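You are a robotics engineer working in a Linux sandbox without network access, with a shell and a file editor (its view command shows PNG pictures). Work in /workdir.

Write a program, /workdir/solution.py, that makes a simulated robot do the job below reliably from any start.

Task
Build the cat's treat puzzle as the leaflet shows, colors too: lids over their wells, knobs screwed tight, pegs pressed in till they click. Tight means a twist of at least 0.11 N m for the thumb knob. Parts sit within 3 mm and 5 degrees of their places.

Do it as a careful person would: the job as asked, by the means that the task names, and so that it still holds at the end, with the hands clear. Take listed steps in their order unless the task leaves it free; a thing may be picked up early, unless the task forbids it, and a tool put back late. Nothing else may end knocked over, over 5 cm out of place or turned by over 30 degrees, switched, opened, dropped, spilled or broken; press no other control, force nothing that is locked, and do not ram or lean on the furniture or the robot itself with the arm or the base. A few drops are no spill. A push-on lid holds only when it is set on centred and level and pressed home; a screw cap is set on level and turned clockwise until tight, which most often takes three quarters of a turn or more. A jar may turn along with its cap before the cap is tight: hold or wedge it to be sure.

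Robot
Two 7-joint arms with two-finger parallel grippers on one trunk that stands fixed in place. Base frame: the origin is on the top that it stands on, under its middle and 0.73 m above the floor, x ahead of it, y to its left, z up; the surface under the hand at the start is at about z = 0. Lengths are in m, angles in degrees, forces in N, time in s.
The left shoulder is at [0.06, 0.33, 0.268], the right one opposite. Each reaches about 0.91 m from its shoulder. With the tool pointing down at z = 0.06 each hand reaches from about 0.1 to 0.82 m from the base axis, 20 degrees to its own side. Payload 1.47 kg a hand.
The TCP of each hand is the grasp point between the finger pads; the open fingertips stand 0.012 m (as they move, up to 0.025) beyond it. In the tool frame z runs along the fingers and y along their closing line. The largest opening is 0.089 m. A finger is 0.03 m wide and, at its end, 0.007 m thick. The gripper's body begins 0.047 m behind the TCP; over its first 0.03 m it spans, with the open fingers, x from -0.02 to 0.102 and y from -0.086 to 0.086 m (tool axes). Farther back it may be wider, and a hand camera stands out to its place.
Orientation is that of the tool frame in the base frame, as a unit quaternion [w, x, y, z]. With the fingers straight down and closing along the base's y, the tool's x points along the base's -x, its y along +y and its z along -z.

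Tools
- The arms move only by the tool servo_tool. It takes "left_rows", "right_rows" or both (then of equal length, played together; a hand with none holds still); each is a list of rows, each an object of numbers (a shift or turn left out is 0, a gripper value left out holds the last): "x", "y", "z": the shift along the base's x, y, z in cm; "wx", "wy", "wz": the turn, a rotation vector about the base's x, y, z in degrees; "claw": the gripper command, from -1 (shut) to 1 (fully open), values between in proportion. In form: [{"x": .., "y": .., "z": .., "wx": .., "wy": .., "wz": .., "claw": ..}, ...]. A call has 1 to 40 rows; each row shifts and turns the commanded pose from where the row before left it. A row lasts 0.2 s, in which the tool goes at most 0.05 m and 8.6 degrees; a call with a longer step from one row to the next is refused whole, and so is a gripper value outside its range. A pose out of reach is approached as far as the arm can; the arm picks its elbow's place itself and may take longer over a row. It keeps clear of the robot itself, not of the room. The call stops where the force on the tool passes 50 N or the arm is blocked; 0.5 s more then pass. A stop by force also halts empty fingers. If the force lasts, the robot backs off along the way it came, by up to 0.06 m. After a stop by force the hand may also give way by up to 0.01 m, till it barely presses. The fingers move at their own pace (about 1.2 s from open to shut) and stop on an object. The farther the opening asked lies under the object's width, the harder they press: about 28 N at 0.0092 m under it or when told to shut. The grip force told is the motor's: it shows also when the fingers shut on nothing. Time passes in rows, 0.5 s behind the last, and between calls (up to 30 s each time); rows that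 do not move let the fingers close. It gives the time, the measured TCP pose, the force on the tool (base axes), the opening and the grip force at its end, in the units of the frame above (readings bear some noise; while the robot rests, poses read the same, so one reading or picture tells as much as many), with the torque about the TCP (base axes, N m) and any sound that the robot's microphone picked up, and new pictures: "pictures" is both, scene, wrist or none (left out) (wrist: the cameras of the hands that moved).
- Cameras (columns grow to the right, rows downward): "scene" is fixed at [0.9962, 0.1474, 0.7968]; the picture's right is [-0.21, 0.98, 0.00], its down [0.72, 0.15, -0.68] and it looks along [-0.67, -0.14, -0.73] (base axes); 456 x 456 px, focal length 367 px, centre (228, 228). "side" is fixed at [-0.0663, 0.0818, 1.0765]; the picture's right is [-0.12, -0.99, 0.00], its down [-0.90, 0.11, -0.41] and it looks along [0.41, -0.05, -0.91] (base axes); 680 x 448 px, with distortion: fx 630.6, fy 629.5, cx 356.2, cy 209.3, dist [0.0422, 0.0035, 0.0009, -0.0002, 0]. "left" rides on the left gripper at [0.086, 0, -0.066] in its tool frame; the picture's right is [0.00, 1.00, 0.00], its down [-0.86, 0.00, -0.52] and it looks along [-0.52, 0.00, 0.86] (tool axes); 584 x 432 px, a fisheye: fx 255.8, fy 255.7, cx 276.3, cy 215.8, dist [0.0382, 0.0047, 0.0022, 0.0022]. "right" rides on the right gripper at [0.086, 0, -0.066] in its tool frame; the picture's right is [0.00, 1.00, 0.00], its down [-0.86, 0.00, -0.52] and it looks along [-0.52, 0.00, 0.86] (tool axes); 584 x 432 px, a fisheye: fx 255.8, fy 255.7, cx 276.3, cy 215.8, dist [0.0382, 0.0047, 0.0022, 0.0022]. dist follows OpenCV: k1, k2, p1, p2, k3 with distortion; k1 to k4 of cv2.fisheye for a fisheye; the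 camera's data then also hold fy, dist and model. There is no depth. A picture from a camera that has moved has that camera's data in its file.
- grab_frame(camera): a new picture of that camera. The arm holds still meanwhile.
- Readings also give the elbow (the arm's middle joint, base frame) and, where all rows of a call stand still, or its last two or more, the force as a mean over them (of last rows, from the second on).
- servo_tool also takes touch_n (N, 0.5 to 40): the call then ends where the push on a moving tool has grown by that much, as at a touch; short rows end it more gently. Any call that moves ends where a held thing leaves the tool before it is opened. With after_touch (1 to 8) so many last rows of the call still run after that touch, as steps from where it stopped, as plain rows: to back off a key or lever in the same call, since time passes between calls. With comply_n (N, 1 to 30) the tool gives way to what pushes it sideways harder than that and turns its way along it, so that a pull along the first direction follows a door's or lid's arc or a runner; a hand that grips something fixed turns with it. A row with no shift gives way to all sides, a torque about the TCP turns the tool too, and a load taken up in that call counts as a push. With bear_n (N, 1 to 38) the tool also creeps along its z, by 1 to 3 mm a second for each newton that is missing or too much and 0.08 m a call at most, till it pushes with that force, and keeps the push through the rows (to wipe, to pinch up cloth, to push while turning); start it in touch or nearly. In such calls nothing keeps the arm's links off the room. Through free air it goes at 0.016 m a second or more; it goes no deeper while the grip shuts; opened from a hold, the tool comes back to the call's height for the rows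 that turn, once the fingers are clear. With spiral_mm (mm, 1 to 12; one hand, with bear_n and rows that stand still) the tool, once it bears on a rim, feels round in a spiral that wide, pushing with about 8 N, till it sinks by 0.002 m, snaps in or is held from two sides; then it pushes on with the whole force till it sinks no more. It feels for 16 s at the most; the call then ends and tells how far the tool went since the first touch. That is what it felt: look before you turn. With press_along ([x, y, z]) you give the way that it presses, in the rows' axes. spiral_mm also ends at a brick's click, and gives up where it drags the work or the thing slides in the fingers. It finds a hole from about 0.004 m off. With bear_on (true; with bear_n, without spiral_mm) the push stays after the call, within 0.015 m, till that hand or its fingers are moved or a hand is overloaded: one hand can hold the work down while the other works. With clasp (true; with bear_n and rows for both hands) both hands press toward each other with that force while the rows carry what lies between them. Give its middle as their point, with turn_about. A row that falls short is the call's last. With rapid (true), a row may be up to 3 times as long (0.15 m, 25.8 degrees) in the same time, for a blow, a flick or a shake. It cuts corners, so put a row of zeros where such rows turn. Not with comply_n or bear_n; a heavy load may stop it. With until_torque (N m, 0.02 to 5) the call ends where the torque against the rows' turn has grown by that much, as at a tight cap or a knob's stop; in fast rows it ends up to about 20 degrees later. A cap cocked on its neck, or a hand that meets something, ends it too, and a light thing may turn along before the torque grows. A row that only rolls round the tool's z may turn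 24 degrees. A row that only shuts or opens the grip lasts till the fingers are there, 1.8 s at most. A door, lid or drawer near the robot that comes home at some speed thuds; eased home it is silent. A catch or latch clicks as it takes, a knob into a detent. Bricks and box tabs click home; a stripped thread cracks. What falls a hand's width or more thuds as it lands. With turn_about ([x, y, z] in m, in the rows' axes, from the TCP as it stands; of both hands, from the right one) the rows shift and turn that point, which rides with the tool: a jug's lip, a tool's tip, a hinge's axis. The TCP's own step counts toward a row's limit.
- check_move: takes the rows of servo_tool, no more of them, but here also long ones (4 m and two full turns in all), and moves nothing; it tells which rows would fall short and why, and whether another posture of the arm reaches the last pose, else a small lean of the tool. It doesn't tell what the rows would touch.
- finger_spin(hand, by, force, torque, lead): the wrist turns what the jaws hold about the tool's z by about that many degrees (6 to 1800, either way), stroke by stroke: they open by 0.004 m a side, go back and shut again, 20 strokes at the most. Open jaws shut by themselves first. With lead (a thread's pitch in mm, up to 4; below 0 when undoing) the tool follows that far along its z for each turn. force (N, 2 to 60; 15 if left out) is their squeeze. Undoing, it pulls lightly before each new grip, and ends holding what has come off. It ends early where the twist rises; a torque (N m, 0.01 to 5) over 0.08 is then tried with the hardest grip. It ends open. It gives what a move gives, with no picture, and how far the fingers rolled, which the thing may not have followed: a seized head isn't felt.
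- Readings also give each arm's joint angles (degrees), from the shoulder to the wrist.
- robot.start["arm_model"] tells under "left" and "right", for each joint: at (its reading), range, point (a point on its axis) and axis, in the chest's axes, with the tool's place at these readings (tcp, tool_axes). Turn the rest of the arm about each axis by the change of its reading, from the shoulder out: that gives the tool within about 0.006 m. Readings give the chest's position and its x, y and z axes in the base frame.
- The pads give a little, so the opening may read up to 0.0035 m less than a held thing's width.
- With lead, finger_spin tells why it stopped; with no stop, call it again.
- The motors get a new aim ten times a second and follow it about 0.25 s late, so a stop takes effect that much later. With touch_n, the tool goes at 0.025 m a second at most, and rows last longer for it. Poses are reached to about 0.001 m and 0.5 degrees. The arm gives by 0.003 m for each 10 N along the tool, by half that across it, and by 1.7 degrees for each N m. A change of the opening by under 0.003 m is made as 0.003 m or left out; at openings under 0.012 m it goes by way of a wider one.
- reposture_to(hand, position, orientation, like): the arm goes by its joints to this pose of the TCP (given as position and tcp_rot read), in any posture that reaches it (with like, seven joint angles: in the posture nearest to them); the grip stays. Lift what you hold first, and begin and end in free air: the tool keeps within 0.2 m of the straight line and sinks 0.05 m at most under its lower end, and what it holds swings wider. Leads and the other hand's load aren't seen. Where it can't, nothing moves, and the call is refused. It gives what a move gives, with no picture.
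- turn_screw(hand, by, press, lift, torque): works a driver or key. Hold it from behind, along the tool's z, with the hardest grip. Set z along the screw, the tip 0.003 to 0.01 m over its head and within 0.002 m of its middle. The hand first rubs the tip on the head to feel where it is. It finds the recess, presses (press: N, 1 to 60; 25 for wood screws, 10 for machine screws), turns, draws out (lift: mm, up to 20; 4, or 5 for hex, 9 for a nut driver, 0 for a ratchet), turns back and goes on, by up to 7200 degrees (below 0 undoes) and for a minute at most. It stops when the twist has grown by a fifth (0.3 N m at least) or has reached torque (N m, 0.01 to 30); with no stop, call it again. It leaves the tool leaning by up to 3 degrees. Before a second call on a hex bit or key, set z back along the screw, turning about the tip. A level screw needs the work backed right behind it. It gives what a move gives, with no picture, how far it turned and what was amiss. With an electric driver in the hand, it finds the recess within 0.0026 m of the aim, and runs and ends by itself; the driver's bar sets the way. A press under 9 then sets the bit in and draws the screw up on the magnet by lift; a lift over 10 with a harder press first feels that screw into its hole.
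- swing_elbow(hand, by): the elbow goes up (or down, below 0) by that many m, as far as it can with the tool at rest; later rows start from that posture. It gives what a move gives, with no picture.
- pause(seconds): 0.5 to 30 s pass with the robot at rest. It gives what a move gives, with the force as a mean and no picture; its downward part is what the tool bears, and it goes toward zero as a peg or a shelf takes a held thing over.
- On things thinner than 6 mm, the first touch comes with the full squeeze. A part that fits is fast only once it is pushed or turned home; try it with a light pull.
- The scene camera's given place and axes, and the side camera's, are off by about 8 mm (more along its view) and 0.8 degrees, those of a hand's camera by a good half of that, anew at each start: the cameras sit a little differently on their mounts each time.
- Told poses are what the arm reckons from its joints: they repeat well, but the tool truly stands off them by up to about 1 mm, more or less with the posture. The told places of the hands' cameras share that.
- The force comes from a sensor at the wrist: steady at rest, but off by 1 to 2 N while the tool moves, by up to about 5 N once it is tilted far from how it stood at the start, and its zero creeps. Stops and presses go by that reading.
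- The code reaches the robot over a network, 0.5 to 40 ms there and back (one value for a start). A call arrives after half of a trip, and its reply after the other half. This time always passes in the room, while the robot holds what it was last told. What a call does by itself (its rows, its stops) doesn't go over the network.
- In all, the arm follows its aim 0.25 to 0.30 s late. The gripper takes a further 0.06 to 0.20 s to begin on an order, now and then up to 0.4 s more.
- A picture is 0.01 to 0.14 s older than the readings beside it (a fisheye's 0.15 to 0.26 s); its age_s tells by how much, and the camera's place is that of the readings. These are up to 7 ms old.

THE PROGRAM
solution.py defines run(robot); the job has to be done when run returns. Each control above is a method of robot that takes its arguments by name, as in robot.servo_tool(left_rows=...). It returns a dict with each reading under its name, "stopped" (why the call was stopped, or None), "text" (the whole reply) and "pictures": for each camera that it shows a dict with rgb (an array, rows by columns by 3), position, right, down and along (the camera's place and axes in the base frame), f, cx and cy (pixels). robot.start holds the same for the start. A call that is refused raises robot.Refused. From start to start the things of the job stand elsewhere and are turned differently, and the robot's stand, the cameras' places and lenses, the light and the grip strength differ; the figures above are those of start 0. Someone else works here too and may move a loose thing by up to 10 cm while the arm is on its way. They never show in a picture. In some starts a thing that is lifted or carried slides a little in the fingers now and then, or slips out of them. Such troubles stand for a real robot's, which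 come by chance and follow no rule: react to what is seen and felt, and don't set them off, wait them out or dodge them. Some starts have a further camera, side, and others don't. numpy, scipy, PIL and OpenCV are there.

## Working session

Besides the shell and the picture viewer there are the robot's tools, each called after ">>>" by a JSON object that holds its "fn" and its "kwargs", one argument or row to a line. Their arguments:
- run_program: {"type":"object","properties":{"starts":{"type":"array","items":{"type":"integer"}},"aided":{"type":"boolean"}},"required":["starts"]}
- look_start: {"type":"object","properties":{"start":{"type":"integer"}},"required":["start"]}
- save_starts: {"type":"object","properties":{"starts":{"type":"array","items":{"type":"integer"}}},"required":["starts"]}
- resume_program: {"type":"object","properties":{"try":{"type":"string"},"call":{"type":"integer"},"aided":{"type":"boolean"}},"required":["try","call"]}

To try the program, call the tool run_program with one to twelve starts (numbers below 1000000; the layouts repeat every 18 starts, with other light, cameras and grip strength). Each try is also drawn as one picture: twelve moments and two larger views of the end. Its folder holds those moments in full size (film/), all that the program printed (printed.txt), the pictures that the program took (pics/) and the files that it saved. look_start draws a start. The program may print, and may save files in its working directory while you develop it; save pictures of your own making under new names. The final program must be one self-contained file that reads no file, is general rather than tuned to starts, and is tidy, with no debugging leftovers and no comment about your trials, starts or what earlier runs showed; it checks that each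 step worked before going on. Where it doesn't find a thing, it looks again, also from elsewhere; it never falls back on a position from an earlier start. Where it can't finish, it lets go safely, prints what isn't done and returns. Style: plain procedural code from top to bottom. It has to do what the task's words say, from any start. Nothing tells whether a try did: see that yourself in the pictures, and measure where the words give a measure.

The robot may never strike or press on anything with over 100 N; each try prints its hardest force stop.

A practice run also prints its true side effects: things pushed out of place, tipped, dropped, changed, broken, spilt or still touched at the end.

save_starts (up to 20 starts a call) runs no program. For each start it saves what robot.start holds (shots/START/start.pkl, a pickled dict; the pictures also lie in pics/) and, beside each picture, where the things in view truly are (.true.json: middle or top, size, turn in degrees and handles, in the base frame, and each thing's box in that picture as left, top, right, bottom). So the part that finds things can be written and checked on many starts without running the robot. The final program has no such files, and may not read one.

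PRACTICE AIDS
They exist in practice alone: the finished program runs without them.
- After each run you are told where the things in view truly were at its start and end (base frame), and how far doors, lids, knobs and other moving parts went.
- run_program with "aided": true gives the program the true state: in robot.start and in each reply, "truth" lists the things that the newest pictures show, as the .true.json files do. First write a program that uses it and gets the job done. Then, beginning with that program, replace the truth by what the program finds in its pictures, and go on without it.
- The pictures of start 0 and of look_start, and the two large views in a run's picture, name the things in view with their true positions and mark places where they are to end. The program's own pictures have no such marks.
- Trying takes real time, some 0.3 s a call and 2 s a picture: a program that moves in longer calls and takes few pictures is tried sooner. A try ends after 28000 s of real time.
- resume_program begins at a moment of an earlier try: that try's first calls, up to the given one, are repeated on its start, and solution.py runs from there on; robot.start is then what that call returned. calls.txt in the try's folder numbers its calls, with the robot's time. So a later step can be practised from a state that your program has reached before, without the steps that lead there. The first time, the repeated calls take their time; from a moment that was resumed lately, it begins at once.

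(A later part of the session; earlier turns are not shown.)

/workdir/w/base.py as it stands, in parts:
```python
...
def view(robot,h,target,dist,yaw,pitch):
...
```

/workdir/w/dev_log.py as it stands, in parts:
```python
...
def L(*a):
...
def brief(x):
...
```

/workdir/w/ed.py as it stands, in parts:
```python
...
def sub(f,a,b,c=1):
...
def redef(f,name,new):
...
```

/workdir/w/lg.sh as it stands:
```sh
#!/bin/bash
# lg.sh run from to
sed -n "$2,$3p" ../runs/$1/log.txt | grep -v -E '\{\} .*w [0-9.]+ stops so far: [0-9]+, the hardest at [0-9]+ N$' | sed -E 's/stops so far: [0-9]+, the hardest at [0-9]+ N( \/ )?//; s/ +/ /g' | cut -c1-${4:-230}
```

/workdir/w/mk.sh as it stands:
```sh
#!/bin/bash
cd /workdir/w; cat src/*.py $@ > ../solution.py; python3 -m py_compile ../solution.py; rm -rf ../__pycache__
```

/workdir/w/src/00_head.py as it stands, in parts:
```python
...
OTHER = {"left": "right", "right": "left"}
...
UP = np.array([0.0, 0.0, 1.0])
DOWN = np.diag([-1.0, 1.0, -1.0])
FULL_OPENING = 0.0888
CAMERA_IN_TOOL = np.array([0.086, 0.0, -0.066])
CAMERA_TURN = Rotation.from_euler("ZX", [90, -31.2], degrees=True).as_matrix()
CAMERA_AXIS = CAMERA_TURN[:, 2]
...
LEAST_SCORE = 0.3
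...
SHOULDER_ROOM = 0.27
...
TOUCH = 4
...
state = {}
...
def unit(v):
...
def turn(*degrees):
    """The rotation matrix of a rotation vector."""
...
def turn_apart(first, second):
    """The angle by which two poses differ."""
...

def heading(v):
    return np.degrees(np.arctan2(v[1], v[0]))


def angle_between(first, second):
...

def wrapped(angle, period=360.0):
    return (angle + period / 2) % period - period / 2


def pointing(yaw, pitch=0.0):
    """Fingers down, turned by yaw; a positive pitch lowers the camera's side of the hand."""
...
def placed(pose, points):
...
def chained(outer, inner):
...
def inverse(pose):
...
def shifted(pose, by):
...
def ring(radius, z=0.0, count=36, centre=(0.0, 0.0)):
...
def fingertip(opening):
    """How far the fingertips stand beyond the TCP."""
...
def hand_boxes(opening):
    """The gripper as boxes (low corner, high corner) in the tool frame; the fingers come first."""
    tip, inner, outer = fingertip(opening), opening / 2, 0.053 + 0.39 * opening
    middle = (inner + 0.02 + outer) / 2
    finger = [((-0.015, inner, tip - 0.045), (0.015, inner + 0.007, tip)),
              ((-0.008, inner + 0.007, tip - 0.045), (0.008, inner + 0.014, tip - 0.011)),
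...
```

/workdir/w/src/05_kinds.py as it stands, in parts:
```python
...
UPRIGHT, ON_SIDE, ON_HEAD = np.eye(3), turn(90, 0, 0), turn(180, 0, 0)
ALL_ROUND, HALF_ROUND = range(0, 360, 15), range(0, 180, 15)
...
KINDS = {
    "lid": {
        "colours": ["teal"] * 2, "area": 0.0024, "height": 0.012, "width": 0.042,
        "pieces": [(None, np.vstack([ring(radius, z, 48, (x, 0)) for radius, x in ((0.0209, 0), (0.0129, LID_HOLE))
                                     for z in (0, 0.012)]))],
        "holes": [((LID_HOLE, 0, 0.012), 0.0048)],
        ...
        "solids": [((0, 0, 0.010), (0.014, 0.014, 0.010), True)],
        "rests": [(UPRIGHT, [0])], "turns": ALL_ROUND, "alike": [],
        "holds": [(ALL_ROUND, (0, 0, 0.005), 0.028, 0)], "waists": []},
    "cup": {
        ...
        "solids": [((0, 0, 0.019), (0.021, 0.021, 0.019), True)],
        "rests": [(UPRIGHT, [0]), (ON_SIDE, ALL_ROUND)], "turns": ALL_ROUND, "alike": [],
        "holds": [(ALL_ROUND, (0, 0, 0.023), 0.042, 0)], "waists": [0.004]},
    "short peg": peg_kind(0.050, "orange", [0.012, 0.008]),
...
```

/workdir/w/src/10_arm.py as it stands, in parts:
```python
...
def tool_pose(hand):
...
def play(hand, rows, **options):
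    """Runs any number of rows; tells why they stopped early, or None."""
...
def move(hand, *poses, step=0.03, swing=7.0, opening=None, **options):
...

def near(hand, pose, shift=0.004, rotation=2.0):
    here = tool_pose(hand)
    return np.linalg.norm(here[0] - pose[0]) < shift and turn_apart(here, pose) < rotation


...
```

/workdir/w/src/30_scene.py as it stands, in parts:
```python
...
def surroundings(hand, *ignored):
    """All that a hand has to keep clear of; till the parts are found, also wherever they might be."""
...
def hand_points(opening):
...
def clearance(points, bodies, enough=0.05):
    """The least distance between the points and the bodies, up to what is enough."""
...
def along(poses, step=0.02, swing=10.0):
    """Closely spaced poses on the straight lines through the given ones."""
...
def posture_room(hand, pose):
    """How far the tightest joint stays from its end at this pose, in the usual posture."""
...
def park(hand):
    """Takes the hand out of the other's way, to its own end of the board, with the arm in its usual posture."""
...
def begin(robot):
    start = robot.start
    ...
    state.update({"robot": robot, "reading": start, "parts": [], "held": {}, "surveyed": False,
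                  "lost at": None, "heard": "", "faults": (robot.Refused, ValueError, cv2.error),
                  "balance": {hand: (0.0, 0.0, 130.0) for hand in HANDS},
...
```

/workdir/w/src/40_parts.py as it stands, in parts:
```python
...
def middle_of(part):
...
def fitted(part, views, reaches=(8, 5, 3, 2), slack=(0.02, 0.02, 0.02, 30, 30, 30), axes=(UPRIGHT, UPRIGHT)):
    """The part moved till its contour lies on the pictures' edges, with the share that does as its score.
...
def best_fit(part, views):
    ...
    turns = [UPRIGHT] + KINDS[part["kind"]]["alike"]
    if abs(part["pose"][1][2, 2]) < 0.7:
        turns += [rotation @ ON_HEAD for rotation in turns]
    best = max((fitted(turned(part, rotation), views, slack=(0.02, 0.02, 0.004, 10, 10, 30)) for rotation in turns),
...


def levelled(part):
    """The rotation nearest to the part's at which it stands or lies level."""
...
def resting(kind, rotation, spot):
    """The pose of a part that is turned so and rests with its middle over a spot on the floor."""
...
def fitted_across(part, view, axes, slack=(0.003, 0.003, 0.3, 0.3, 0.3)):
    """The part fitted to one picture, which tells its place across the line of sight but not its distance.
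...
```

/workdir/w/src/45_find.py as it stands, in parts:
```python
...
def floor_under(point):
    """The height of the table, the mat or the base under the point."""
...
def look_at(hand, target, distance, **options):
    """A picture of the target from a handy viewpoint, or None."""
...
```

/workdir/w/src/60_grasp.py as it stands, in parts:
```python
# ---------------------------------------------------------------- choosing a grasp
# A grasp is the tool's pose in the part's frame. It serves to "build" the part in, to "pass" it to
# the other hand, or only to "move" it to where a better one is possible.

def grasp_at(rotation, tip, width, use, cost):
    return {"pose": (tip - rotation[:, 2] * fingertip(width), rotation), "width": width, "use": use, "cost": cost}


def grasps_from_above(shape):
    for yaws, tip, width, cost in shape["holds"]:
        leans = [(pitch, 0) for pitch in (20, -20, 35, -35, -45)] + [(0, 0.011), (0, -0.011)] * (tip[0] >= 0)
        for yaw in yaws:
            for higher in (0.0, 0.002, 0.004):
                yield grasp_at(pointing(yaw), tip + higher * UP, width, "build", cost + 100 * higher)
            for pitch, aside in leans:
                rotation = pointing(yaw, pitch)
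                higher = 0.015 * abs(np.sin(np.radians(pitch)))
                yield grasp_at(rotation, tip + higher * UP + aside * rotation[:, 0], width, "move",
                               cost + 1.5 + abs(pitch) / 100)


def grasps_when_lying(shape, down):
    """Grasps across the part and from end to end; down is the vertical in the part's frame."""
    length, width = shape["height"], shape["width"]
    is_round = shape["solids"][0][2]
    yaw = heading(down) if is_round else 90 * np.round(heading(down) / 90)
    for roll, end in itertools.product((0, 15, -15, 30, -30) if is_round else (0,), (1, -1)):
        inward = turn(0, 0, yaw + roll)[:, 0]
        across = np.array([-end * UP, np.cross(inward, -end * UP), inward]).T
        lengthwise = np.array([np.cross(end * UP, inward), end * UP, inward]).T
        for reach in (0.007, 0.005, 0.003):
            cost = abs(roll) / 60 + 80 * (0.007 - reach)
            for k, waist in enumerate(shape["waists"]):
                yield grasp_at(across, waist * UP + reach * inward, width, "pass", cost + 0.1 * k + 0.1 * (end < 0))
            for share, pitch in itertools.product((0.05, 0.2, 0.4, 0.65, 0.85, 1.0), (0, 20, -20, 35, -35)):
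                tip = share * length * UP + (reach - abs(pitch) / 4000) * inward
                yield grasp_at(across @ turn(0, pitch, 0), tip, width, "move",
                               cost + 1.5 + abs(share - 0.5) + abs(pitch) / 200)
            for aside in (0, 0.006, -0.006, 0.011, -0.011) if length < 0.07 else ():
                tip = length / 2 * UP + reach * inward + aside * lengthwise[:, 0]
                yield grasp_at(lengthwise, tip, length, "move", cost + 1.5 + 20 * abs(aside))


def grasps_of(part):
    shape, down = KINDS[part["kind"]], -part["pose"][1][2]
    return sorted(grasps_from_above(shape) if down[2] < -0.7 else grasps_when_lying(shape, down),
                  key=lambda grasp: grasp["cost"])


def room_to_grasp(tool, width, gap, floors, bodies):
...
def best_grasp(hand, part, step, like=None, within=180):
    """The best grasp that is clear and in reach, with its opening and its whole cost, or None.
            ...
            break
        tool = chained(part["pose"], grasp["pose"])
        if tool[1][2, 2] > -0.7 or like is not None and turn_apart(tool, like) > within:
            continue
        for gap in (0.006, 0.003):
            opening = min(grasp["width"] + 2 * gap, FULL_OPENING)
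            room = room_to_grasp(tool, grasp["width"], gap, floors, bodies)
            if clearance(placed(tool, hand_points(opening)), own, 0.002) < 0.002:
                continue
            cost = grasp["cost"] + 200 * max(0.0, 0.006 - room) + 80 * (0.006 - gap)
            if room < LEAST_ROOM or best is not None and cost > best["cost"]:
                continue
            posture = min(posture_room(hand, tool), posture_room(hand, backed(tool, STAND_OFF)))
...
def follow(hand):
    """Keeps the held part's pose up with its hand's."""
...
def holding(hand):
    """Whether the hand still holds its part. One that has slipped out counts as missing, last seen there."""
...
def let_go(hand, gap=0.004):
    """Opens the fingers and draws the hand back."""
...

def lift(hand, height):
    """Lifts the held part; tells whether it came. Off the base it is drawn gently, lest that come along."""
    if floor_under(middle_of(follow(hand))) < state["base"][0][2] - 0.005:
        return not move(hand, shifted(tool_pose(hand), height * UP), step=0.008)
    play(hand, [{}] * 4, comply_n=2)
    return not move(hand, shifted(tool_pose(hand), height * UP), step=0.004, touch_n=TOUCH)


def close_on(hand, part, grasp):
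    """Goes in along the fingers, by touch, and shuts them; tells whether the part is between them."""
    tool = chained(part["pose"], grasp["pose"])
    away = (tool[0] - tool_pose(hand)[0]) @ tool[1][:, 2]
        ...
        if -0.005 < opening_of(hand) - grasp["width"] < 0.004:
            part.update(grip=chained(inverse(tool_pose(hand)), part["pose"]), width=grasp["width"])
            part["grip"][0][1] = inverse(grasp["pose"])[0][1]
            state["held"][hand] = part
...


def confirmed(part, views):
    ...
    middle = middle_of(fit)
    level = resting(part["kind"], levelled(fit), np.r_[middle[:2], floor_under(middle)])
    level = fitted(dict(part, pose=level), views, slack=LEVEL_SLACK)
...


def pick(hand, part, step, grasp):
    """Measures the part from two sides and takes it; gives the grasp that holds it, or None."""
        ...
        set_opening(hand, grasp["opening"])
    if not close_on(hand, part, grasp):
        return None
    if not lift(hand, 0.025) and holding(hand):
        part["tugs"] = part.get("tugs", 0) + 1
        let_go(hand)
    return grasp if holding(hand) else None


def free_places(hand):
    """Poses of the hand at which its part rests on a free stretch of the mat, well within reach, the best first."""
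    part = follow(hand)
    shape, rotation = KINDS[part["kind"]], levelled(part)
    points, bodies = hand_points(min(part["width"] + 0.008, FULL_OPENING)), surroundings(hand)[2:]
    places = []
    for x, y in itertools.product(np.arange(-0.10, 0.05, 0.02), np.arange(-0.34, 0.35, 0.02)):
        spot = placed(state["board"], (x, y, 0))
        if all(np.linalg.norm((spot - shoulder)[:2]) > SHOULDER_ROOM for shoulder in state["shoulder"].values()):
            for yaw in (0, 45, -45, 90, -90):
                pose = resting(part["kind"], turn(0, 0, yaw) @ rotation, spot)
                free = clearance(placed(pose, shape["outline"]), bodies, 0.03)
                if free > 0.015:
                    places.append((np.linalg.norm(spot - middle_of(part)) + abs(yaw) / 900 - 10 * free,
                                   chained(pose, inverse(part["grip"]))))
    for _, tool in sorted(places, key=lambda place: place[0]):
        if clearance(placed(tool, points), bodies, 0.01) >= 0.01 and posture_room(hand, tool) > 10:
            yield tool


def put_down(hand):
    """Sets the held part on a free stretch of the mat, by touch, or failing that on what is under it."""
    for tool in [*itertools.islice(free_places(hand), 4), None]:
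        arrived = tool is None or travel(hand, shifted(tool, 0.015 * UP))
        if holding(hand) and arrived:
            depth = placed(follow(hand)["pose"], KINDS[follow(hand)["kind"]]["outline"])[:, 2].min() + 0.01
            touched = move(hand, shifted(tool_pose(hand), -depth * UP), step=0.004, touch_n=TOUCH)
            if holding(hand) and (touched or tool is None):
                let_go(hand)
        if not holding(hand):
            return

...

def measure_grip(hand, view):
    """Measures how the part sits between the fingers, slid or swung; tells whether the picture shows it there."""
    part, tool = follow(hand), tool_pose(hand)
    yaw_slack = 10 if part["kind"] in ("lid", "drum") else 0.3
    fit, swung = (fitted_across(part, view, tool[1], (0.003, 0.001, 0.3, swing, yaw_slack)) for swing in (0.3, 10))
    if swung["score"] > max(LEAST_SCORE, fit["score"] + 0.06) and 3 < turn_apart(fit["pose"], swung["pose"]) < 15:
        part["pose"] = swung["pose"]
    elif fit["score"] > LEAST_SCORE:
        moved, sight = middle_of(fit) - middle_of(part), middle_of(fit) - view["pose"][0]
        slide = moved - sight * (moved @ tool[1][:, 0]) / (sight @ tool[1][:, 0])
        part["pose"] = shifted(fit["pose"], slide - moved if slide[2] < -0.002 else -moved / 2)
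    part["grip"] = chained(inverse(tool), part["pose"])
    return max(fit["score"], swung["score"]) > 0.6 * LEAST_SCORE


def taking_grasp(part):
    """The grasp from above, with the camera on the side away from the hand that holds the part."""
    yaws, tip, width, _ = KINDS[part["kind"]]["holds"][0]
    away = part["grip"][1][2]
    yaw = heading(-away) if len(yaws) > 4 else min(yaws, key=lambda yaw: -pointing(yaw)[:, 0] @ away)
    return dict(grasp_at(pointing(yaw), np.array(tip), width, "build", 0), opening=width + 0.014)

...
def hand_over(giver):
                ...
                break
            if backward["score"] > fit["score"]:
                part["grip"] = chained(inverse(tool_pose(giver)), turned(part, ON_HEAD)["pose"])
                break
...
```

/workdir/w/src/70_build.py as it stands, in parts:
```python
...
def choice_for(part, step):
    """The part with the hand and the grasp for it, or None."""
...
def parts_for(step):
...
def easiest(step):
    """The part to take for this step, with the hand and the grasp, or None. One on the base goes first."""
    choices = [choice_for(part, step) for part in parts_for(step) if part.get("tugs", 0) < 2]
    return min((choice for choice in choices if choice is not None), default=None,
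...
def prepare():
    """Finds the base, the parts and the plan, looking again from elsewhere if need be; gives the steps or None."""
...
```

```bash
cd /workdir/w && ./lg.sh 015_start902 2495 2580 170 | grep -v "fit <genexpr>"; python3 t59.py 015_start902 post 253,254,255,256,264,265,266,267
```

```text
1555 2775.8 best_grasp left <brown post [0.383 0.3308 0.0186] tilt89.9 yaw24.8> <pass w0.02 c0.10 room7.2 op0.032> [[0.3852 0.3262 0.0366] tilt0.1 yaw-65.2]
1555 2775.8 > close_on (left,<brown post [0.383 0.3308 0.0186] tilt89.9 yaw24.8>,<pass w0.02 c0.10 room7.2 op0.032>)
1557 2779.8 * servo_tool left {'touch_n': 4} [0.3854 0.3258 0.0361] F [-1. 0.3 0.2] w 0.0318 
1558 2781.1 < close_on True cpu0.0 grip [-44.5588 0. 17.0335] axis [1. 0.0028 0.0029] x [-0.0028 1. 0.0033]
1558 2781.1 > lift (left,0.025)
1559 2782.7 < lift True cpu0.0 
1559 2782.7 < pick <pass w0.02 c0.10 room7.2 op0.032> cpu0.6 
1559 2782.7 > hand_over (left)
1562 2791.2 shoot left 259
1562 2791.2 fit fitted_across [0.57] moved [-0.1 -0.2 -0. ] [-0.1 -0. 0. ]
1562 2791.2 fit fitted_across [0.59] moved [-0.1 -0.2 0. ] [-0.7 -0.4 -0. ]
1562 2791.2 measure_grip True grip [-44.5143 0.1062 17.1616] axis [1. 0.0025 0.0012] x [-0.0025 1. 0.0035]
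1565 2797.5 shoot right 260
1565 2797.5 fit fitted_across [0.53] moved [-0.3 0.1 0.6] [ 0.1 0. -0. ]
1565 2797.5 fit fitted_across [0.57] moved [-0.3 0.1 0.5] [0. 0. 0.]
1566 2802.6 < hand_over False cpu0.3 
1566 2802.6 > put_down (left)
1567 2806.9 * servo_tool left {'touch_n': 4} [0.3354 0.3855 0.058 ] F [-1.1 0.6 0. ] w 0.0199 stopped in row 15 (left hand): TOUCH
1569 2809.6 < put_down None cpu0.9 
1569 2809.6 best_grasp left <brown post [0.342 0.3708 0.0497] tilt135.1 yaw-154.9> <pass w0.02 c0.06 room10.0 op0.032> [[0.338 0.3791 0.066 ] tilt45.1 yaw114.8]
1569 2809.6 > pick (left,<brown post [0.342 0.3708 0.0497] tilt135.1 yaw-154.9>,<step post brown [ 0.068 0.032 -0.014]>,<pass w0.02 c0.06 room10.0 op0.032>)
1572 2813.4 shoot left 261
1572 2813.4 fit confirmed [0.07] moved [-0.9 5.3 0. ] [ 0. -0. 6.1]
1572 2813.4 doubt DOUBT <brown post [0.342 0.3708 0.0497] tilt135.1 yaw-154.9>
1572 2813.4 confirmed False <brown post [0.342 0.3708 0.0497] tilt135.1 yaw-154.9>
1572 2813.4 < pick None cpu0.2 
1572 2813.4 > search ()
1577 2817.8 shoot left 262
1580 2820.9 shoot left 263
1580 2820.9 FORGET <brown post [0.342 0.3708 0.0497] tilt135.1 yaw-154.9>
1580 2820.9 FOUND <brown post [0.3511 0.3522 0.0177] tilt87.4 yaw24.8> 0.61
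1580 2820.9 < search None cpu1.5 
1580 2820.9 best_grasp left <brown post [0.3511 0.3522 0.0177] tilt87.4 yaw24.8> <pass w0.02 c0.35 room7.0 op0.032> [[0.3489 0.3577 0.0374] tilt2.9 yaw114.9]
1580 2820.9 > pick (left,<brown post [0.3511 0.3522 0.0177] tilt87.4 yaw24.8>,<step post brown [ 0.068 0.032 -0.014]>,<pass w0.02 c0.35 room7.0 op0.032>)
1583 2826.6 shoot left 264
1583 2826.6 fit confirmed [0.64] moved [-0.2 -0.1 -0.1] [ 0. -0. 0.2]
1583 2826.6 confirmed True <brown post [0.3515 0.3526 0.0183] tilt90.0 yaw24.8>
1583 2826.6 best_grasp left <brown post [0.3515 0.3526 0.0183] tilt90.0 yaw24.8> <pass w0.02 c0.01 room6.9 op0.032> [[0.3536 0.3481 0.0363] tilt0.0 yaw114.8]
1586 2831.4 shoot left 265
1586 2831.4 fit confirmed [0.6 0.57] moved [-0.3 -0.3 0.2] [-0. -0.1 -0.1]
1586 2831.4 confirmed True <brown post [0.3511 0.3524 0.0186] tilt90.1 yaw24.7>
1586 2831.4 best_grasp left <brown post [0.3511 0.3524 0.0186] tilt90.1 yaw24.7> <pass w0.02 c0.00 room7.2 op0.032> [[0.3532 0.3479 0.0366] tilt0.1 yaw114.7]
1586 2831.4 > close_on (left,<brown post [0.3511 0.3524 0.0186] tilt90.1 yaw24.7>,<pass w0.02 c0.00 room7.2 op0.032>)
1588 2835.3 * servo_tool left {'touch_n': 4} [0.3529 0.3481 0.0363] F [-1. 0.4 0.3] w 0.0318 
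1589 2836.7 < close_on True cpu0.0 grip [45.354 0. 17.5778] axis [-1. -0.0015 0.0003] x [ 0.0015 -1. -0.0031]
1589 2836.7 > lift (left,0.025)
1590 2838.2 < lift True cpu0.0 
1590 2838.2 < pick <pass w0.02 c0.00 room7.2 op0.032> cpu0.5 
1590 2838.2 > hand_over (left)
1593 2846.2 shoot left 266
1593 2846.2 fit fitted_across [0.35] moved [0.1 0.1 0.1] [ 0. -0. -0.]
1593 2846.2 fit fitted_across [0.43] moved [-0. -0. -0.5] [2.5 1.2 0. ]
1593 2846.2 measure_grip True grip [45.3199 0.0991 17.5386] axis [-1. -0.002 0.0004] x [ 0.002 -1. -0.0032]
1596 2852.2 shoot right 267
1596 2852.2 fit fitted_across [0.4] moved [-0.5 -0.3 -0.2] [-0. 0. 0.]
1596 2852.2 fit fitted_across [0.49] moved [-0.5 -0.3 -0.3] [0. 0. 0.]
1597 2857.2 < hand_over False cpu0.3 
1597 2857.2 > put_down (left)
1598 2863.4 * servo_tool left {'touch_n': 4} [0.3754 0.3447 0.0603] F [-1.1 0.7 0.1] w 0.0199 stopped in row 24 (left hand): TOUCH
1600 2866.3 < put_down None cpu0.8 
1600 2866.3 best_grasp left <brown post [0.382 0.3304 0.0512] tilt135.0 yaw-155.4> <pass w0.02 c0.24 room10.0 op0.032> [[0.3827 0.3292 0.078 ] tilt45.0 yaw-65.1]
1600 2866.3 > pick (left,<brown post [0.382 0.3304 0.0512] tilt135.0 yaw-155.4>,<step post brown [ 0.068 0.032 -0.014]>,<pass w0.02 c0.24 room10.0 op0.032>)
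1603 2870.7 shoot left 268
1603 2870.7 fit confirmed [0.13] moved [ 5.5 3.6 -0. ] [-0. 0. 1.6]
1603 2870.7 doubt DOUBT <brown post [0.382 0.3304 0.0512] tilt135.0 yaw-155.4>
1603 2870.7 confirmed False <brown post [0.382 0.3304 0.0512] tilt135.0 yaw-155.4>
1603 2870.7 < pick None cpu0.3 
1603 2870.7 > search ()
1608 2876.1 shoot left 269
1611 2881.9 shoot left 270
1611 2881.9 FORGET <brown post [0.382 0.3304 0.0512] tilt135.0 yaw-155.4>
1611 2881.9 FOUND <brown post [0.3916 0.3096 0.0173] tilt89.6 yaw25.3> 0.51
1611 2881.9 < search None cpu1.7 
1611 2881.9 best_grasp left <brown post [0.3916 0.3096 0.0173] tilt89.6 yaw25.3> <pass w0.02 c0.24 room5.6 op0.032> [[0.3893 0.3142 0.0352] tilt0.5 yaw115.3]
253 [0.3959 0.0885 0.0543] 113.4 88.7 ([0.397, 0.088, 0.056], 67, 90.0)
254 [0.3981 0.0883 0.0541] 113.0 89.3 ([0.397, 0.088, 0.056], 67, 90.0)
255 [0.383  0.3289 0.1375] 45.1 25.0 ([0.383, 0.329, 0.138], 136, 25.0)
256 [0.383  0.3289 0.1375] 45.0 25.0 ([0.383, 0.329, 0.138], 136, 25.0)
264 [0.3511 0.3522 0.0177] 87.4 24.8 ([0.351, 0.352, 0.019], 90, -155.0)
265 [0.3515 0.3526 0.0183] 90.0 24.8 ([0.351, 0.352, 0.019], 90, -155.0)
266 [0.3823 0.3306 0.1383] 44.9 -155.9 ([0.382, 0.33, 0.138], 134, 24.0)
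267 [0.3823 0.3307 0.1383] 44.9 -155.9 ([0.382, 0.33, 0.138], 134, 24.0)
```

View /workdir/w/v.png

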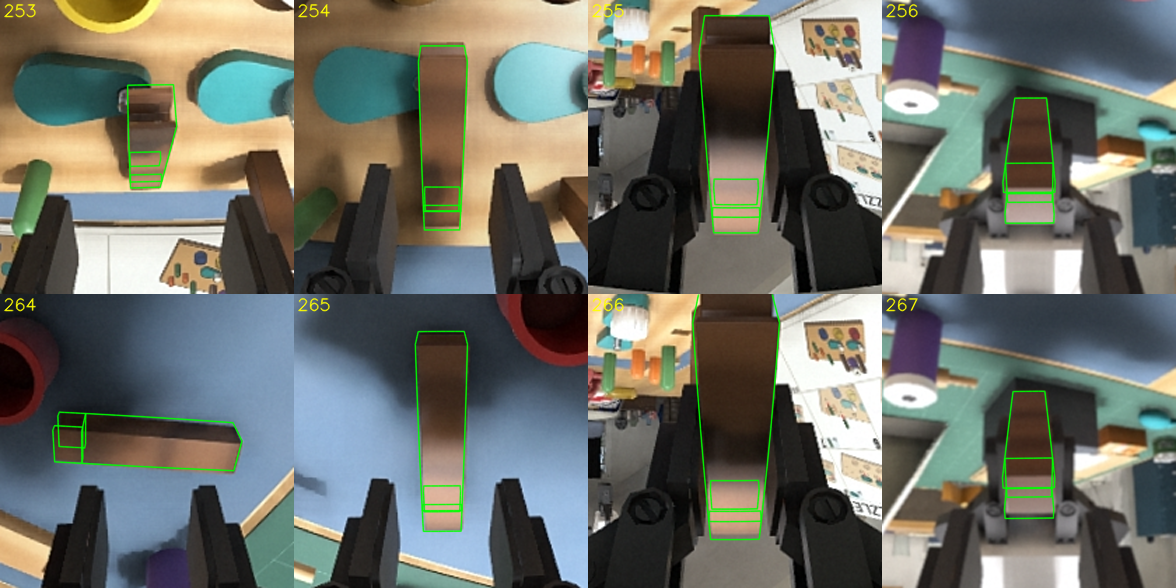

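```bash
cd /workdir/w && ./lg.sh 015_start902 1800 1885 190 | grep -v -E "fit <genexpr>|fit conf|rims|> |measure_base"; python3 t59.py 015_start902 post 186,187,188,189 2>&1 | tail -4
```

```text
1147 2103.4 doubt DOUBT <brown post [0.4342 0.0821 0.0701] tilt0.2 yaw89.6>
1147 2103.4 < set_in False cpu2.9 
1153 2114.8 shoot left 184
1156 2120.6 shoot left 185
1156 2120.6 FORGET <brown post [0.4342 0.0821 0.0701] tilt0.2 yaw89.6>
1156 2120.6 < search None cpu1.3 
1159 2125.0 shoot left 186
1159 2125.0 doubt DOUBT <brown post [0.4132 0.0917 0.0458] tilt107.9 yaw158.8>
1159 2125.0 confirmed False <brown post [0.4132 0.0917 0.0458] tilt107.9 yaw158.8>
1159 2125.0 < pick None cpu0.2 
1164 2130.2 shoot left 187
1167 2136.0 shoot left 188
1167 2136.0 FORGET <brown post [0.4132 0.0917 0.0458] tilt107.9 yaw158.8>
1167 2136.0 < search None cpu1.0 
1170 2139.7 shoot left 189
1170 2139.7 confirmed True <brown post [0.4027 0.0926 0.0523] tilt121.7 yaw14.3>
1173 2144.2 shoot left 190
1173 2144.2 confirmed True <brown post [0.4003 0.09 0.0593] tilt63.6 yaw-93.1>
1177 2149.7 * servo_tool left {'touch_n': 4} [0.3838 0.0957 0.0922] F [-0.7 0.7 0.1] w 0.0318 
1178 2151.1 < close_on True cpu0.0 grip [52.3672 -0. 63.735 ] axis [-0.8208 -0.0103 -0.5711] x [-0.0136 0.9999 0.0015]
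1179 2152.4 * servo_tool left {'comply_n': 2} [0.3844 0.0946 0.0927] F [-1.5 -1.9 0.9] w 0.0203 
1180 2153.3 * servo_tool left {'touch_n': 4} [0.3834 0.095 0.0932] F [-2.5 1.2 1.2] w 0.0203 stopped in row 2 (left hand): TOUCH
1180 2153.3 < lift False cpu0.0 
1182 2156.6 < pick None cpu0.8 
1185 2160.2 shoot left 191
1185 2160.2 confirmed True <brown post [0.4001 0.0861 0.0612] tilt65.0 yaw-90.8>
1188 2163.7 shoot left 192
1188 2163.7 confirmed True <brown post [0.3933 0.0896 0.0441] tilt90.0 yaw-94.1>
1193 2171.9 * servo_tool left {'touch_n': 4} [0.4137 0.0881 0.0627] F [-0.8 0.5 0.5] w 0.0259 
1194 2173.1 < close_on True cpu0.0 grip [29.4523 0. 18.959 ] axis [-1. -0.0007 -0.0042] x [-0.0007 1. 0.006 ]
1195 2174.4 * servo_tool left {'comply_n': 2} [0.4135 0.0856 0.0629] F [ 1.6 -2.2 0.3] w 0.0199 
1196 2175.4 * servo_tool left {'touch_n': 4} [0.4122 0.087 0.0629] F [-3.1 1.7 1. ] w 0.0199 stopped in row 2 (left hand): TOUCH
1196 2175.4 < lift False cpu0.0 
1198 2177.9 < pick None cpu0.9 
1198 2177.9 < build False cpu10.0 
1198 2177.9 < build False cpu2.4 
1201 2185.2 shoot left 193
186 [0.4132 0.0917 0.0458] 107.9 158.8 ([0.401, 0.089, 0.061], 64, 90.0)
187 [0.4132 0.0917 0.0458] 107.9 158.8 ([0.401, 0.089, 0.061], 64, 90.0)
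188 [0.4132 0.0917 0.0458] 107.9 158.8 ([0.401, 0.089, 0.061], 64, 90.0)
189 [0.4051 0.0926 0.0494] 66.7 -9.8 ([0.401, 0.089, 0.061], 64, 90.0)
```

View /workdir/w/v.png

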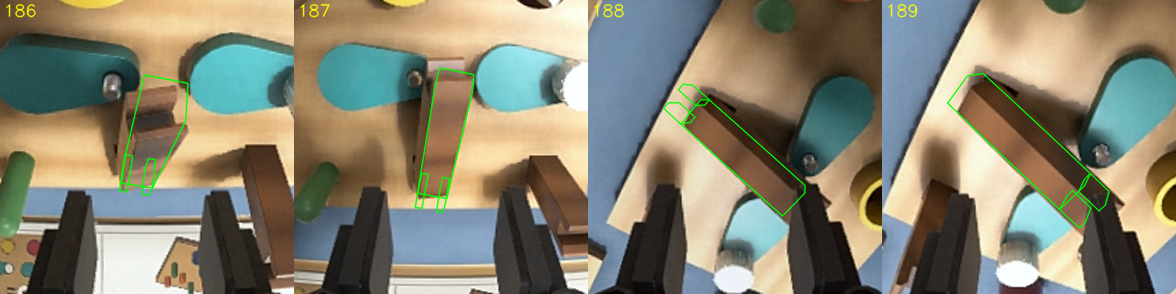

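```bash
cd /workdir/w && cat ed.py && rm -rf src_v3 && cp -r src src_v3 && cat > e10.py <<'EOF'
from ed import *
sub('src/00_head.py','''def wrapped(angle''','''def turn_onto(first, second):
    """The least rotation that takes one direction onto another."""
    return turn(angle_between(first, second) * unit(np.cross(first, second)))


def wrapped(angle''')
redef('src/40_parts.py','levelled','''def levelled(kind, rotation):
    """The nearest rotation at which such a part stands or lies level."""
    axis = rotation[:, 2]
    if abs(axis[2]) < 0.7 and KINDS[kind]["solids"][0][2]:
        return turn_onto(axis, axis * [1, 1, 0]) @ rotation
    axis = rotation[:, np.abs(rotation[2]).argmax()]
    return turn_onto(axis, axis * UP) @ rotation
''')
sub('src/40_parts.py','''    if abs(part["pose"][1][2, 2]) < 0.7:
        turns +=''','''    if abs(part["pose"][1][2, 2]) < 0.7 and not part.get("ends known"):
        turns +=''')
sub('src/60_grasp.py','levelled(fit), np.r_','levelled(part["kind"], fit["pose"][1]), np.r_')
sub('src/60_grasp.py','''# A grasp is the tool's pose in the part's frame. It serves to "build" the part in, to "pass" it to
# the other hand, or only to "move" it to where a better one is possible.
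''','''# A grasp is the tool's pose in the part's frame. It serves to "build" the part in, to "pass" it to
# the other hand, to "tip" it by a quarter turn, or only to "move" it to where a better one is possible.
# Its "down" is the direction in the tool frame that is to be vertical when the part is put down.
''')
redef('src/60_grasp.py','grasp_at','''def grasp_at(rotation, tip, width, use, cost, down=-UP):
    return {"pose": (tip - rotation[:, 2] * fingertip(width), rotation), "width": width, "use": use, "cost": cost,
            "down": rotation.T @ down}
''')
redef('src/60_grasp.py','grasps_from_above','''def grasps_from_above(shape):
    for yaws, tip, width, cost in shape["holds"]:
        leans = [(pitch, 0) for pitch in (20, -20, 35, -35, -45)] + [(0, 0.011), (0, -0.011)] * (tip[0] >= 0)
        for yaw in yaws:
            for higher in (0.0, 0.002, 0.004):
                yield grasp_at(pointing(yaw), tip + higher * UP, width, "build", cost + 100 * higher)
            yield grasp_at(pointing(yaw), np.r_[tip[:2], shape["height"] - 0.007], width, "move", cost + 2)
            for pitch, aside in leans:
                rotation = pointing(yaw, pitch)
                higher = PAD_HALF * abs(np.sin(np.radians(pitch)))
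                yield grasp_at(rotation, tip + higher * UP + aside * rotation[:, 0], width, "move",
                               cost + 1.5 + abs(pitch) / 100)


def slanting_grasps(shape, way):
    """Tool orientations and fingertip places, leaning this way, that are off the floor both with the part
    standing and with it lying on that side."""
    for pitch in (30, -60):
        rotation = pointing(heading(way * pitch), pitch)
        sine, cosine = np.abs(rotation[2, [0, 2]])
        reach = min(shape["width"] / 2 - PAD_HALF * cosine - 0.001, 0.007)
        yield rotation, (PAD_HALF * sine + 0.001) * UP + reach * way


def grasps_on_head(shape):
    for way in ring(1.0, count=24):
        for rotation, tip in slanting_grasps(shape, way):
            yield grasp_at(ON_HEAD @ rotation, ON_HEAD @ tip + shape["height"] * UP, shape["width"], "tip", 1,
                           ON_HEAD @ way)
        yield grasp_at(ON_HEAD @ pointing(heading(way)), 0.007 * UP, shape["width"], "move", 2, UP)


def pad_cover(shape, rotation, tip):
    """How much of the length of a lying part's body the pads cover."""
    heights = np.vstack([points for _, points in shape["body"]])[:, 2]
    local = (np.arange(heights.min(), heights.max() - 0.003, 0.001)[:, None] * UP - tip) @ rotation
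    return 0.001 * ((np.abs(local[:, 0]) < PAD_HALF) & (local[:, 2] < -0.002)).sum()
''')
redef('src/60_grasp.py','grasps_when_lying','''def grasps_when_lying(shape, down):
    """Grasps across the part and from end to end; down is the vertical in the part's frame."""
    length, width = shape["height"], shape["width"]
    is_round = shape["solids"][0][2]
    yaw = heading(down) if is_round else 90 * np.round(heading(down) / 90)
    down = turn(0, 0, yaw)[:, 0]
    for roll, end in itertools.product((0, 15, -15, 30, -30) if is_round else (0,), (1, -1)):
        inward = turn(0, 0, roll) @ down
        across = np.array([-end * UP, np.cross(inward, -end * UP), inward]).T
        lengthwise = np.array([np.cross(end * UP, inward), end * UP, inward]).T
        if end > 0 and not shape["waists"]:
            for rotation, tip in slanting_grasps(shape, inward):
                yield grasp_at(rotation, tip, width, "tip", abs(roll) / 60)
        for reach in (0.007, 0.005, 0.003):
            cost = abs(roll) / 60 + 80 * (0.007 - reach)
            for k, waist in enumerate(shape["waists"]):
                yield grasp_at(across, waist * UP + reach * inward, width, "pass", cost + 0.1 * k + 0.1 * (end < 0), down)
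            for share, pitch in itertools.product((0.05, 0.2, 0.4, 0.65, 0.85, 1.0), (0, 20, -20, 35, -35)):
                rotation, tip = across @ turn(0, pitch, 0), share * length * UP + (reach - abs(pitch) / 4000) * inward
                if pad_cover(shape, rotation, tip) > 0.007:
                    yield grasp_at(rotation, tip, width, "move", cost + 1.5 + abs(share - 0.5) + abs(pitch) / 200, down)
            for aside in (0, 0.006, -0.006, 0.011, -0.011) if length < 0.07 else ():
                tip = length / 2 * UP + reach * inward + aside * lengthwise[:, 0]
                yield grasp_at(lengthwise, tip, length, "move", cost + 1.5 + 20 * abs(aside), down)
''')
redef('src/60_grasp.py','grasps_of','''def grasps_of(part):
    shape, down = KINDS[part["kind"]], -part["pose"][1][2]
    grasps = (grasps_from_above(shape) if down[2] < -0.7 else grasps_on_head(shape) if down[2] > 0.7
              else grasps_when_lying(shape, down))
    return sorted(grasps, key=lambda grasp: grasp["cost"])
''')
sub('src/60_grasp.py','''        if tool[1][2, 2] > -0.7 or like''','''        if tool[1][2, 2] > (-0.45 if grasp["use"] == "tip" else -0.7) or like''')
sub('src/60_grasp.py','''            cost = grasp["cost"] + 200 * max(0.0, 0.006 - room) + 80 * (0.006 - gap)
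''','''            cost = grasp["cost"] + 200 * max(0.0, 0.006 - room) + 80 * (0.006 - gap)
            cost += sum(alike(tool, failed, 0.006, 20) for failed in state["failed grasps"])
''')
redef('src/10_arm.py','near','''def near(hand, pose, shift=0.004, rotation=2.0):
    return alike(tool_pose(hand), pose, shift, rotation)
''')
sub('src/00_head.py','''def heading(v)''','''def alike(first, second, shift, rotation):
    return np.linalg.norm(first[0] - second[0]) < shift and turn_apart(first, second) < rotation


def heading(v)''')
sub('src/00_head.py','FULL_OPENING = 0.0888\n','FULL_OPENING = 0.0888\nPAD_HALF = 0.015\n')
sub('src/00_head.py','((-0.015, inner, tip - 0.045), (0.015, inner + 0.007, tip))','((-PAD_HALF, inner, tip - 0.045), (PAD_HALF, inner + 0.007, tip))')
sub('src/30_scene.py','''"lost at": None, "heard": "",''','''"lost at": None, "heard": "", "failed grasps": [],
                 ''')
redef('src/60_grasp.py','lift','''def lift(hand, height):
    """Lifts the held part; tells whether it came. Off the base it is eased out gently, lest that come along."""
    if floor_under(middle_of(follow(hand))) < state["base"][0][2] - 0.005:
        return not move(hand, shifted(tool_pose(hand), height * UP), step=0.008)
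    top = tool_pose(hand)[0][2] + height
    for force in (TOUCH, TOUCH, 2 * TOUCH):
        play(hand, [{}] * 4, comply_n=2)
        if not move(hand, shifted(tool_pose(hand), (top - tool_pose(hand)[0][2]) * UP), step=0.004, touch_n=force):
            return True
    return False
''')
sub('src/60_grasp.py','''part["pose"]), width=grasp["width"])
''','''part["pose"]), width=grasp["width"],
                        down=grasp["down"])
''')
sub('src/60_grasp.py','''    if not close_on(hand, part, grasp):
        return None
    if not lift(hand, 0.025) and holding(hand):
        part["tugs"] = part.get("tugs", 0) + 1
        let_go(hand)
    return grasp if holding(hand) else None
''','''    tool = chained(part["pose"], grasp["pose"])
    part["ends known"] = part.get("ends known") or abs(part["pose"][1][2, 2]) > 0.7
    if close_on(hand, part, grasp) and not lift(hand, 0.025) and holding(hand):
        let_go(hand)
    if holding(hand):
        return grasp
    state["failed grasps"].append(tool)
    return None
''')
redef('src/60_grasp.py','free_places','''def free_places(hand):
    """Poses at which the held part rests on a free stretch of the mat, well within reach, the best first."""
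    part, tool = follow(hand), tool_pose(hand)
    rotation = levelled(part["kind"], turn_onto(tool[1] @ part["down"], -UP) @ part["pose"][1])
    points, bodies = hand_points(min(part["width"] + 0.008, FULL_OPENING)), surroundings(hand)[2:]
    places = []
    for x, y in itertools.product(np.arange(-0.10, 0.05, 0.02), np.arange(-0.34, 0.35, 0.02)):
        spot = placed(state["board"], (x, y, 0))
        if all(np.linalg.norm((spot - shoulder)[:2]) > SHOULDER_ROOM for shoulder in state["shoulder"].values()):
            for yaw in range(-180, 180, 45):
                pose = resting(part["kind"], turn(0, 0, yaw) @ rotation, spot)
                free = clearance(placed(pose, KINDS[part["kind"]]["outline"]), bodies, 0.03)
                if free > 0.015:
                    places.append((np.linalg.norm(spot - middle_of(part)) + abs(yaw) / 900 - 10 * free, pose))
    for _, pose in sorted(places, key=lambda place: place[0]):
        tool = chained(pose, inverse(part["grip"]))
        if clearance(placed(tool, points), bodies, 0.01) >= 0.01 and posture_room(hand, tool) > 10:
            yield pose


def handy_places(hand, step):
    """Poses of the hand at which to put its part down, those first from which it can well be taken again."""
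    part, spare = follow(hand), []
    for pose in itertools.islice(free_places(hand), 40):
        grasp = best_grasp(hand, dict(part, pose=pose), step)
        if grasp is not None and grasp["use"] != "move":
            yield chained(pose, inverse(part["grip"]))
        else:
            spare.append(chained(pose, inverse(part["grip"])))
    yield from spare
''')
sub('src/60_grasp.py','def put_down(hand):','def put_down(hand, step):')
sub('src/60_grasp.py','itertools.islice(free_places(hand), 4), None]','itertools.islice(handy_places(hand, step), 4), None]')
sub('src/70_build.py','put_down(hand)','put_down(hand, step)')
sub('src/70_build.py',''' for part in parts_for(step) if part.get("tugs", 0) < 2]''',''' for part in parts_for(step)]''')
redef('src/60_grasp.py','measure_grip','''def measure_grip(hand, view):
    """Measures how the part sits between the fingers, slid or swung; tells whether the picture shows it there."""
    part, tool = follow(hand), tool_pose(hand)
    yaw_slack = 10 if part["kind"] in ("lid", "drum") else 0.3
    fit, swung = (fitted_across(part, view, tool[1], (0.003, 0.001, 0.3, swing, yaw_slack)) for swing in (0.3, 10))
    afresh = [fitted(dict(part, pose=shifted(part["pose"], tool[1] @ (x, 0, z))), [view], (8, 4, 3, 2),
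                     (0.01, 0.001, 0.01, 0.3, 10, yaw_slack), (tool[1], tool[1]))
              for x, z in itertools.product((0, -0.008, 0.008), (0, -0.007, 0.007, -0.014, 0.014))]
    far = max(afresh, key=score_of)
    if far["score"] > max(LEAST_SCORE, afresh[0]["score"] + 0.07, swung["score"] + 0.07):
        fit = far
        part["pose"] = far["pose"]
    elif swung["score"] > max(LEAST_SCORE, fit["score"] + 0.06) and 3 < turn_apart(fit["pose"], swung["pose"]) < 15:
        part["pose"] = swung["pose"]
    elif fit["score"] > LEAST_SCORE:
        moved, sight = middle_of(fit) - middle_of(part), middle_of(fit) - view["pose"][0]
        slide = moved - sight * (moved @ tool[1][:, 0]) / (sight @ tool[1][:, 0])
        part["pose"] = shifted(fit["pose"], slide - moved if slide[2] < -0.002 else -moved / 2)
    part["grip"] = chained(inverse(tool), part["pose"])
    return max(fit["score"], swung["score"]) > 0.6 * LEAST_SCORE
''')
sub('src/60_grasp.py','''            if backward["score"] > fit["score"]:
''','''            part["ends known"] = True
            if backward["score"] > fit["score"]:
''')
sub('src/05_kinds.py','''        "rests": [(UPRIGHT, [0])], "turns": ALL_ROUND, "alike": [],
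        "holds": [(ALL_ROUND, (0, 0, 0.005)''','''        "rests": [(UPRIGHT, [0]), (ON_SIDE, ALL_ROUND)], "turns": ALL_ROUND, "alike": [],
        "holds": [(ALL_ROUND, (0, 0, 0.005)''')
EOF
python3 e10.py && ./mk.sh && grep -n "alike" src/*.py | head -20
```

```text
import re
def sub(f,a,b,c=1):
    s=open('src/'+f).read();assert a in s,(f,a);open('src/'+f,'w').write(s.replace(a,b) if c==0 else s.replace(a,b,c))
def redef(f,name,new):
    s=open('src/'+f).read();m=re.search(r'^def '+name+r'\(.*?\n(?=\n\n|\Z)',s,re.S|re.M);assert m,(f,name)
    s=s[:m.start()]+(new.strip('\n')+'\n'+s[m.end():] if new else s[m.end()+2:])
    open('src/'+f,'w').write(s)Traceback (most recent call last):
  File "/workdir/w/e10.py", line 2, in <module>
    sub('src/00_head.py','''def wrapped(angle''','''def turn_onto(first, second):
    ~~~^^^^^^^^^^^^^^^^^^^^^^^^^^^^^^^^^^^^^^^^^^^^^^^^^^^^^^^^^^^^^^^^^^^^^^^^^^
        """The least rotation that takes one direction onto another."""
        ^^^^^^^^^^^^^^^^^^^^^^^^^^^^^^^^^^^^^^^^^^^^^^^^^^^^^^^^^^^^^^^
    ...<2 lines>...
    
    
    def wrapped(angle''')
    ^^^^^^^^^^^^^^^^^^^^^
  File "/workdir/w/ed.py", line 3, in sub
    s=open('src/'+f).read();assert a in s,(f,a);open('src/'+f,'w').write(s.replace(a,b) if c==0 else s.replace(a,b,c))
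      ~~~~^^^^^^^^^^
FileNotFoundError: [Errno 2] No such file or directory: 'src/src/00_head.py'
```

```bash
cd /workdir/w && sed -i "s#'src/#'#g; s/def alike(/def close_to(/; s/return alike(/return close_to(/; s/sum(alike(/sum(close_to(/" e10.py && python3 e10.py && ./mk.sh && cat > dev_e5.py <<'EOF'


# ---- experiment: lay parts on their sides and heads, picture them
def only(gen):
    def g(part): return sorted(gen(part),key=lambda g:g['cost'])
    return g
_grasps_of=grasps_of
def lay(part):
    s=KINDS[part['kind']]
    for way in (ring(1.0,count=24) if s['solids'][0][2] else [np.array(WAY[0]),-np.array(WAY[0])]):
        for r,tip in slanting_grasps(s,way): yield grasp_at(r,tip+UP*(0.04 if part['kind']=='post' else 0),s['width'],'tip',0,way)
def stand_on_head(part):
    s=KINDS[part['kind']];d=-part['pose'][1][2];d=unit(d*[1,1,0])
    for r,tip in slanting_grasps(s,ON_HEAD@d): yield grasp_at(ON_HEAD@r,ON_HEAD@tip+s['height']*UP,s['width'],'tip',0,UP)
WAY=[None]
def force(part,step,gen):
    global grasps_of
    for _ in range(3):
        grasps_of=only(gen)
        c=choice_for(part,step)
        if c is None: grasps_of=_grasps_of;return False
        _,h,g=c;park(OTHER[h]);g=pick(h,part,step,g);grasps_of=_grasps_of
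        if g is not None:
            put_down(h,step);L('LAID',brief(part))
            for k in range(4): look_at(h,middle_of(part),0.16 if k<3 else 0.24,ignored=[part],apart_from=tool_pose(h))
            return True
        if part.get('doubted'): return False
def run(robot):
    try:
        begin(robot);steps=prepare()
        S={s['kind']:s for s in steps}
        for kind in('knob','cup'):
            for i,p in enumerate([p for p in state['parts'] if p['kind']==kind][:2]):
                if force(p,S[kind],lay) and i==0: force(p,S[kind],stand_on_head)
                state['lost at']=None
        for p,w in zip([p for p in state['parts'] if p['kind']=='post'],((1.,0,0),(0,1.,0))):
            WAY[0]=w;force(p,S['post'],lay);state['lost at']=None
    except Exception: L(traceback.format_exc());print(traceback.format_exc())
EOF
./mk.sh dev_log.py dev_e5.py
```

```text
(no output)
```

>>> {"fn": "run_program", "kwargs": {
  "starts": [15],
  "aided": true
}}

```text
start 15: the program ran to its end; ended at 399 s after 241 calls; force stops 0; side effects: none; picture: runs/016_start15/film.png
truly, at the start (base frame, m): treat cup middle [0.228, -0.049, 0.028], turned 100.0 degrees; treat cup middle [0.193, 0.266, 0.028], turned 94.0 degrees; treat cup middle [0.215, 0.059, 0.028], turned 130.0 degrees; swivel lid middle [0.41, -0.198, 0.015], turned 131.0 degrees; swivel lid middle [0.537, -0.35, 0.015], turned -55.0 degrees; forked post middle [0.475, 0.35, 0.059], turned -90.0 degrees; forked post middle [0.475, 0.28, 0.059], turned -90.0 degrees; tipping drum middle [0.335, 0.335, 0.045], turned 11.0 degrees; tall peg middle [0.517, -0.122, 0.018], turned 154.0 degrees; short peg middle [0.318, -0.382, 0.009], turned 74.0 degrees; short peg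 middle [0.511, -0.236, 0.018], turned 171.0 degrees; tall peg middle [0.557, -0.254, 0.015], turned -32.0 degrees; thumb knob middle [0.187, 0.134, 0.019], turned -161.0 degrees; thumb knob middle [0.236, -0.292, 0.019], turned 47.0 degrees; puzzle base middle [0.365, 0.05, 0.033], turned -90.0 degrees; blue project board middle [0.36, 0.05, 0.013], turned -90.0 degrees
truly, at the end (base frame, m): treat cup middle [0.227, -0.049, 0.028], turned 99.0 degrees; treat cup middle [0.279, -0.171, 0.03], turned 80.0 degrees; treat cup middle [0.232, 0.024, 0.028], turned 132.0 degrees; swivel lid middle [0.41, -0.198, 0.015], turned 131.0 degrees; swivel lid middle [0.537, -0.35, 0.015], turned -55.0 degrees; forked post middle [0.475, 0.35, 0.059], turned -88.0 degrees; forked post middle [0.398, 0.39, 0.019], turned -25.0 degrees; tipping drum middle [0.335, 0.335, 0.045], turned 11.0 degrees; tall peg middle [0.517, -0.122, 0.018], turned 154.0 degrees; short peg middle [0.318, -0.382, 0.009], turned 74.0 degrees; short peg middle [0.511, -0.236, 0.018], turned 171.0 degrees; tall peg middle [0.558, -0.254, 0.015], turned -32.0 degrees; thumb knob middle [0.247, -0.019, 0.019], turned -108.0 degrees; thumb knob middle [0.361, -0.25, 0.019], turned 111.0 degrees; red shorts middle [0.303, -0.529, 0.034], its own corners (two of the hem, then the upper outer ends) [[0.258, -0.519, 0.001], [0.267, -0.648, 0.001], [0.371, -0.648, 0.005], [0.397, -0.499, 0.002]], the middle of its top edge [0.324, -0.605, 0.001], 18% lying open; treat puzzle leaflet middle [0.657, 0.05, 0.133], turned -90.0 degrees
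```

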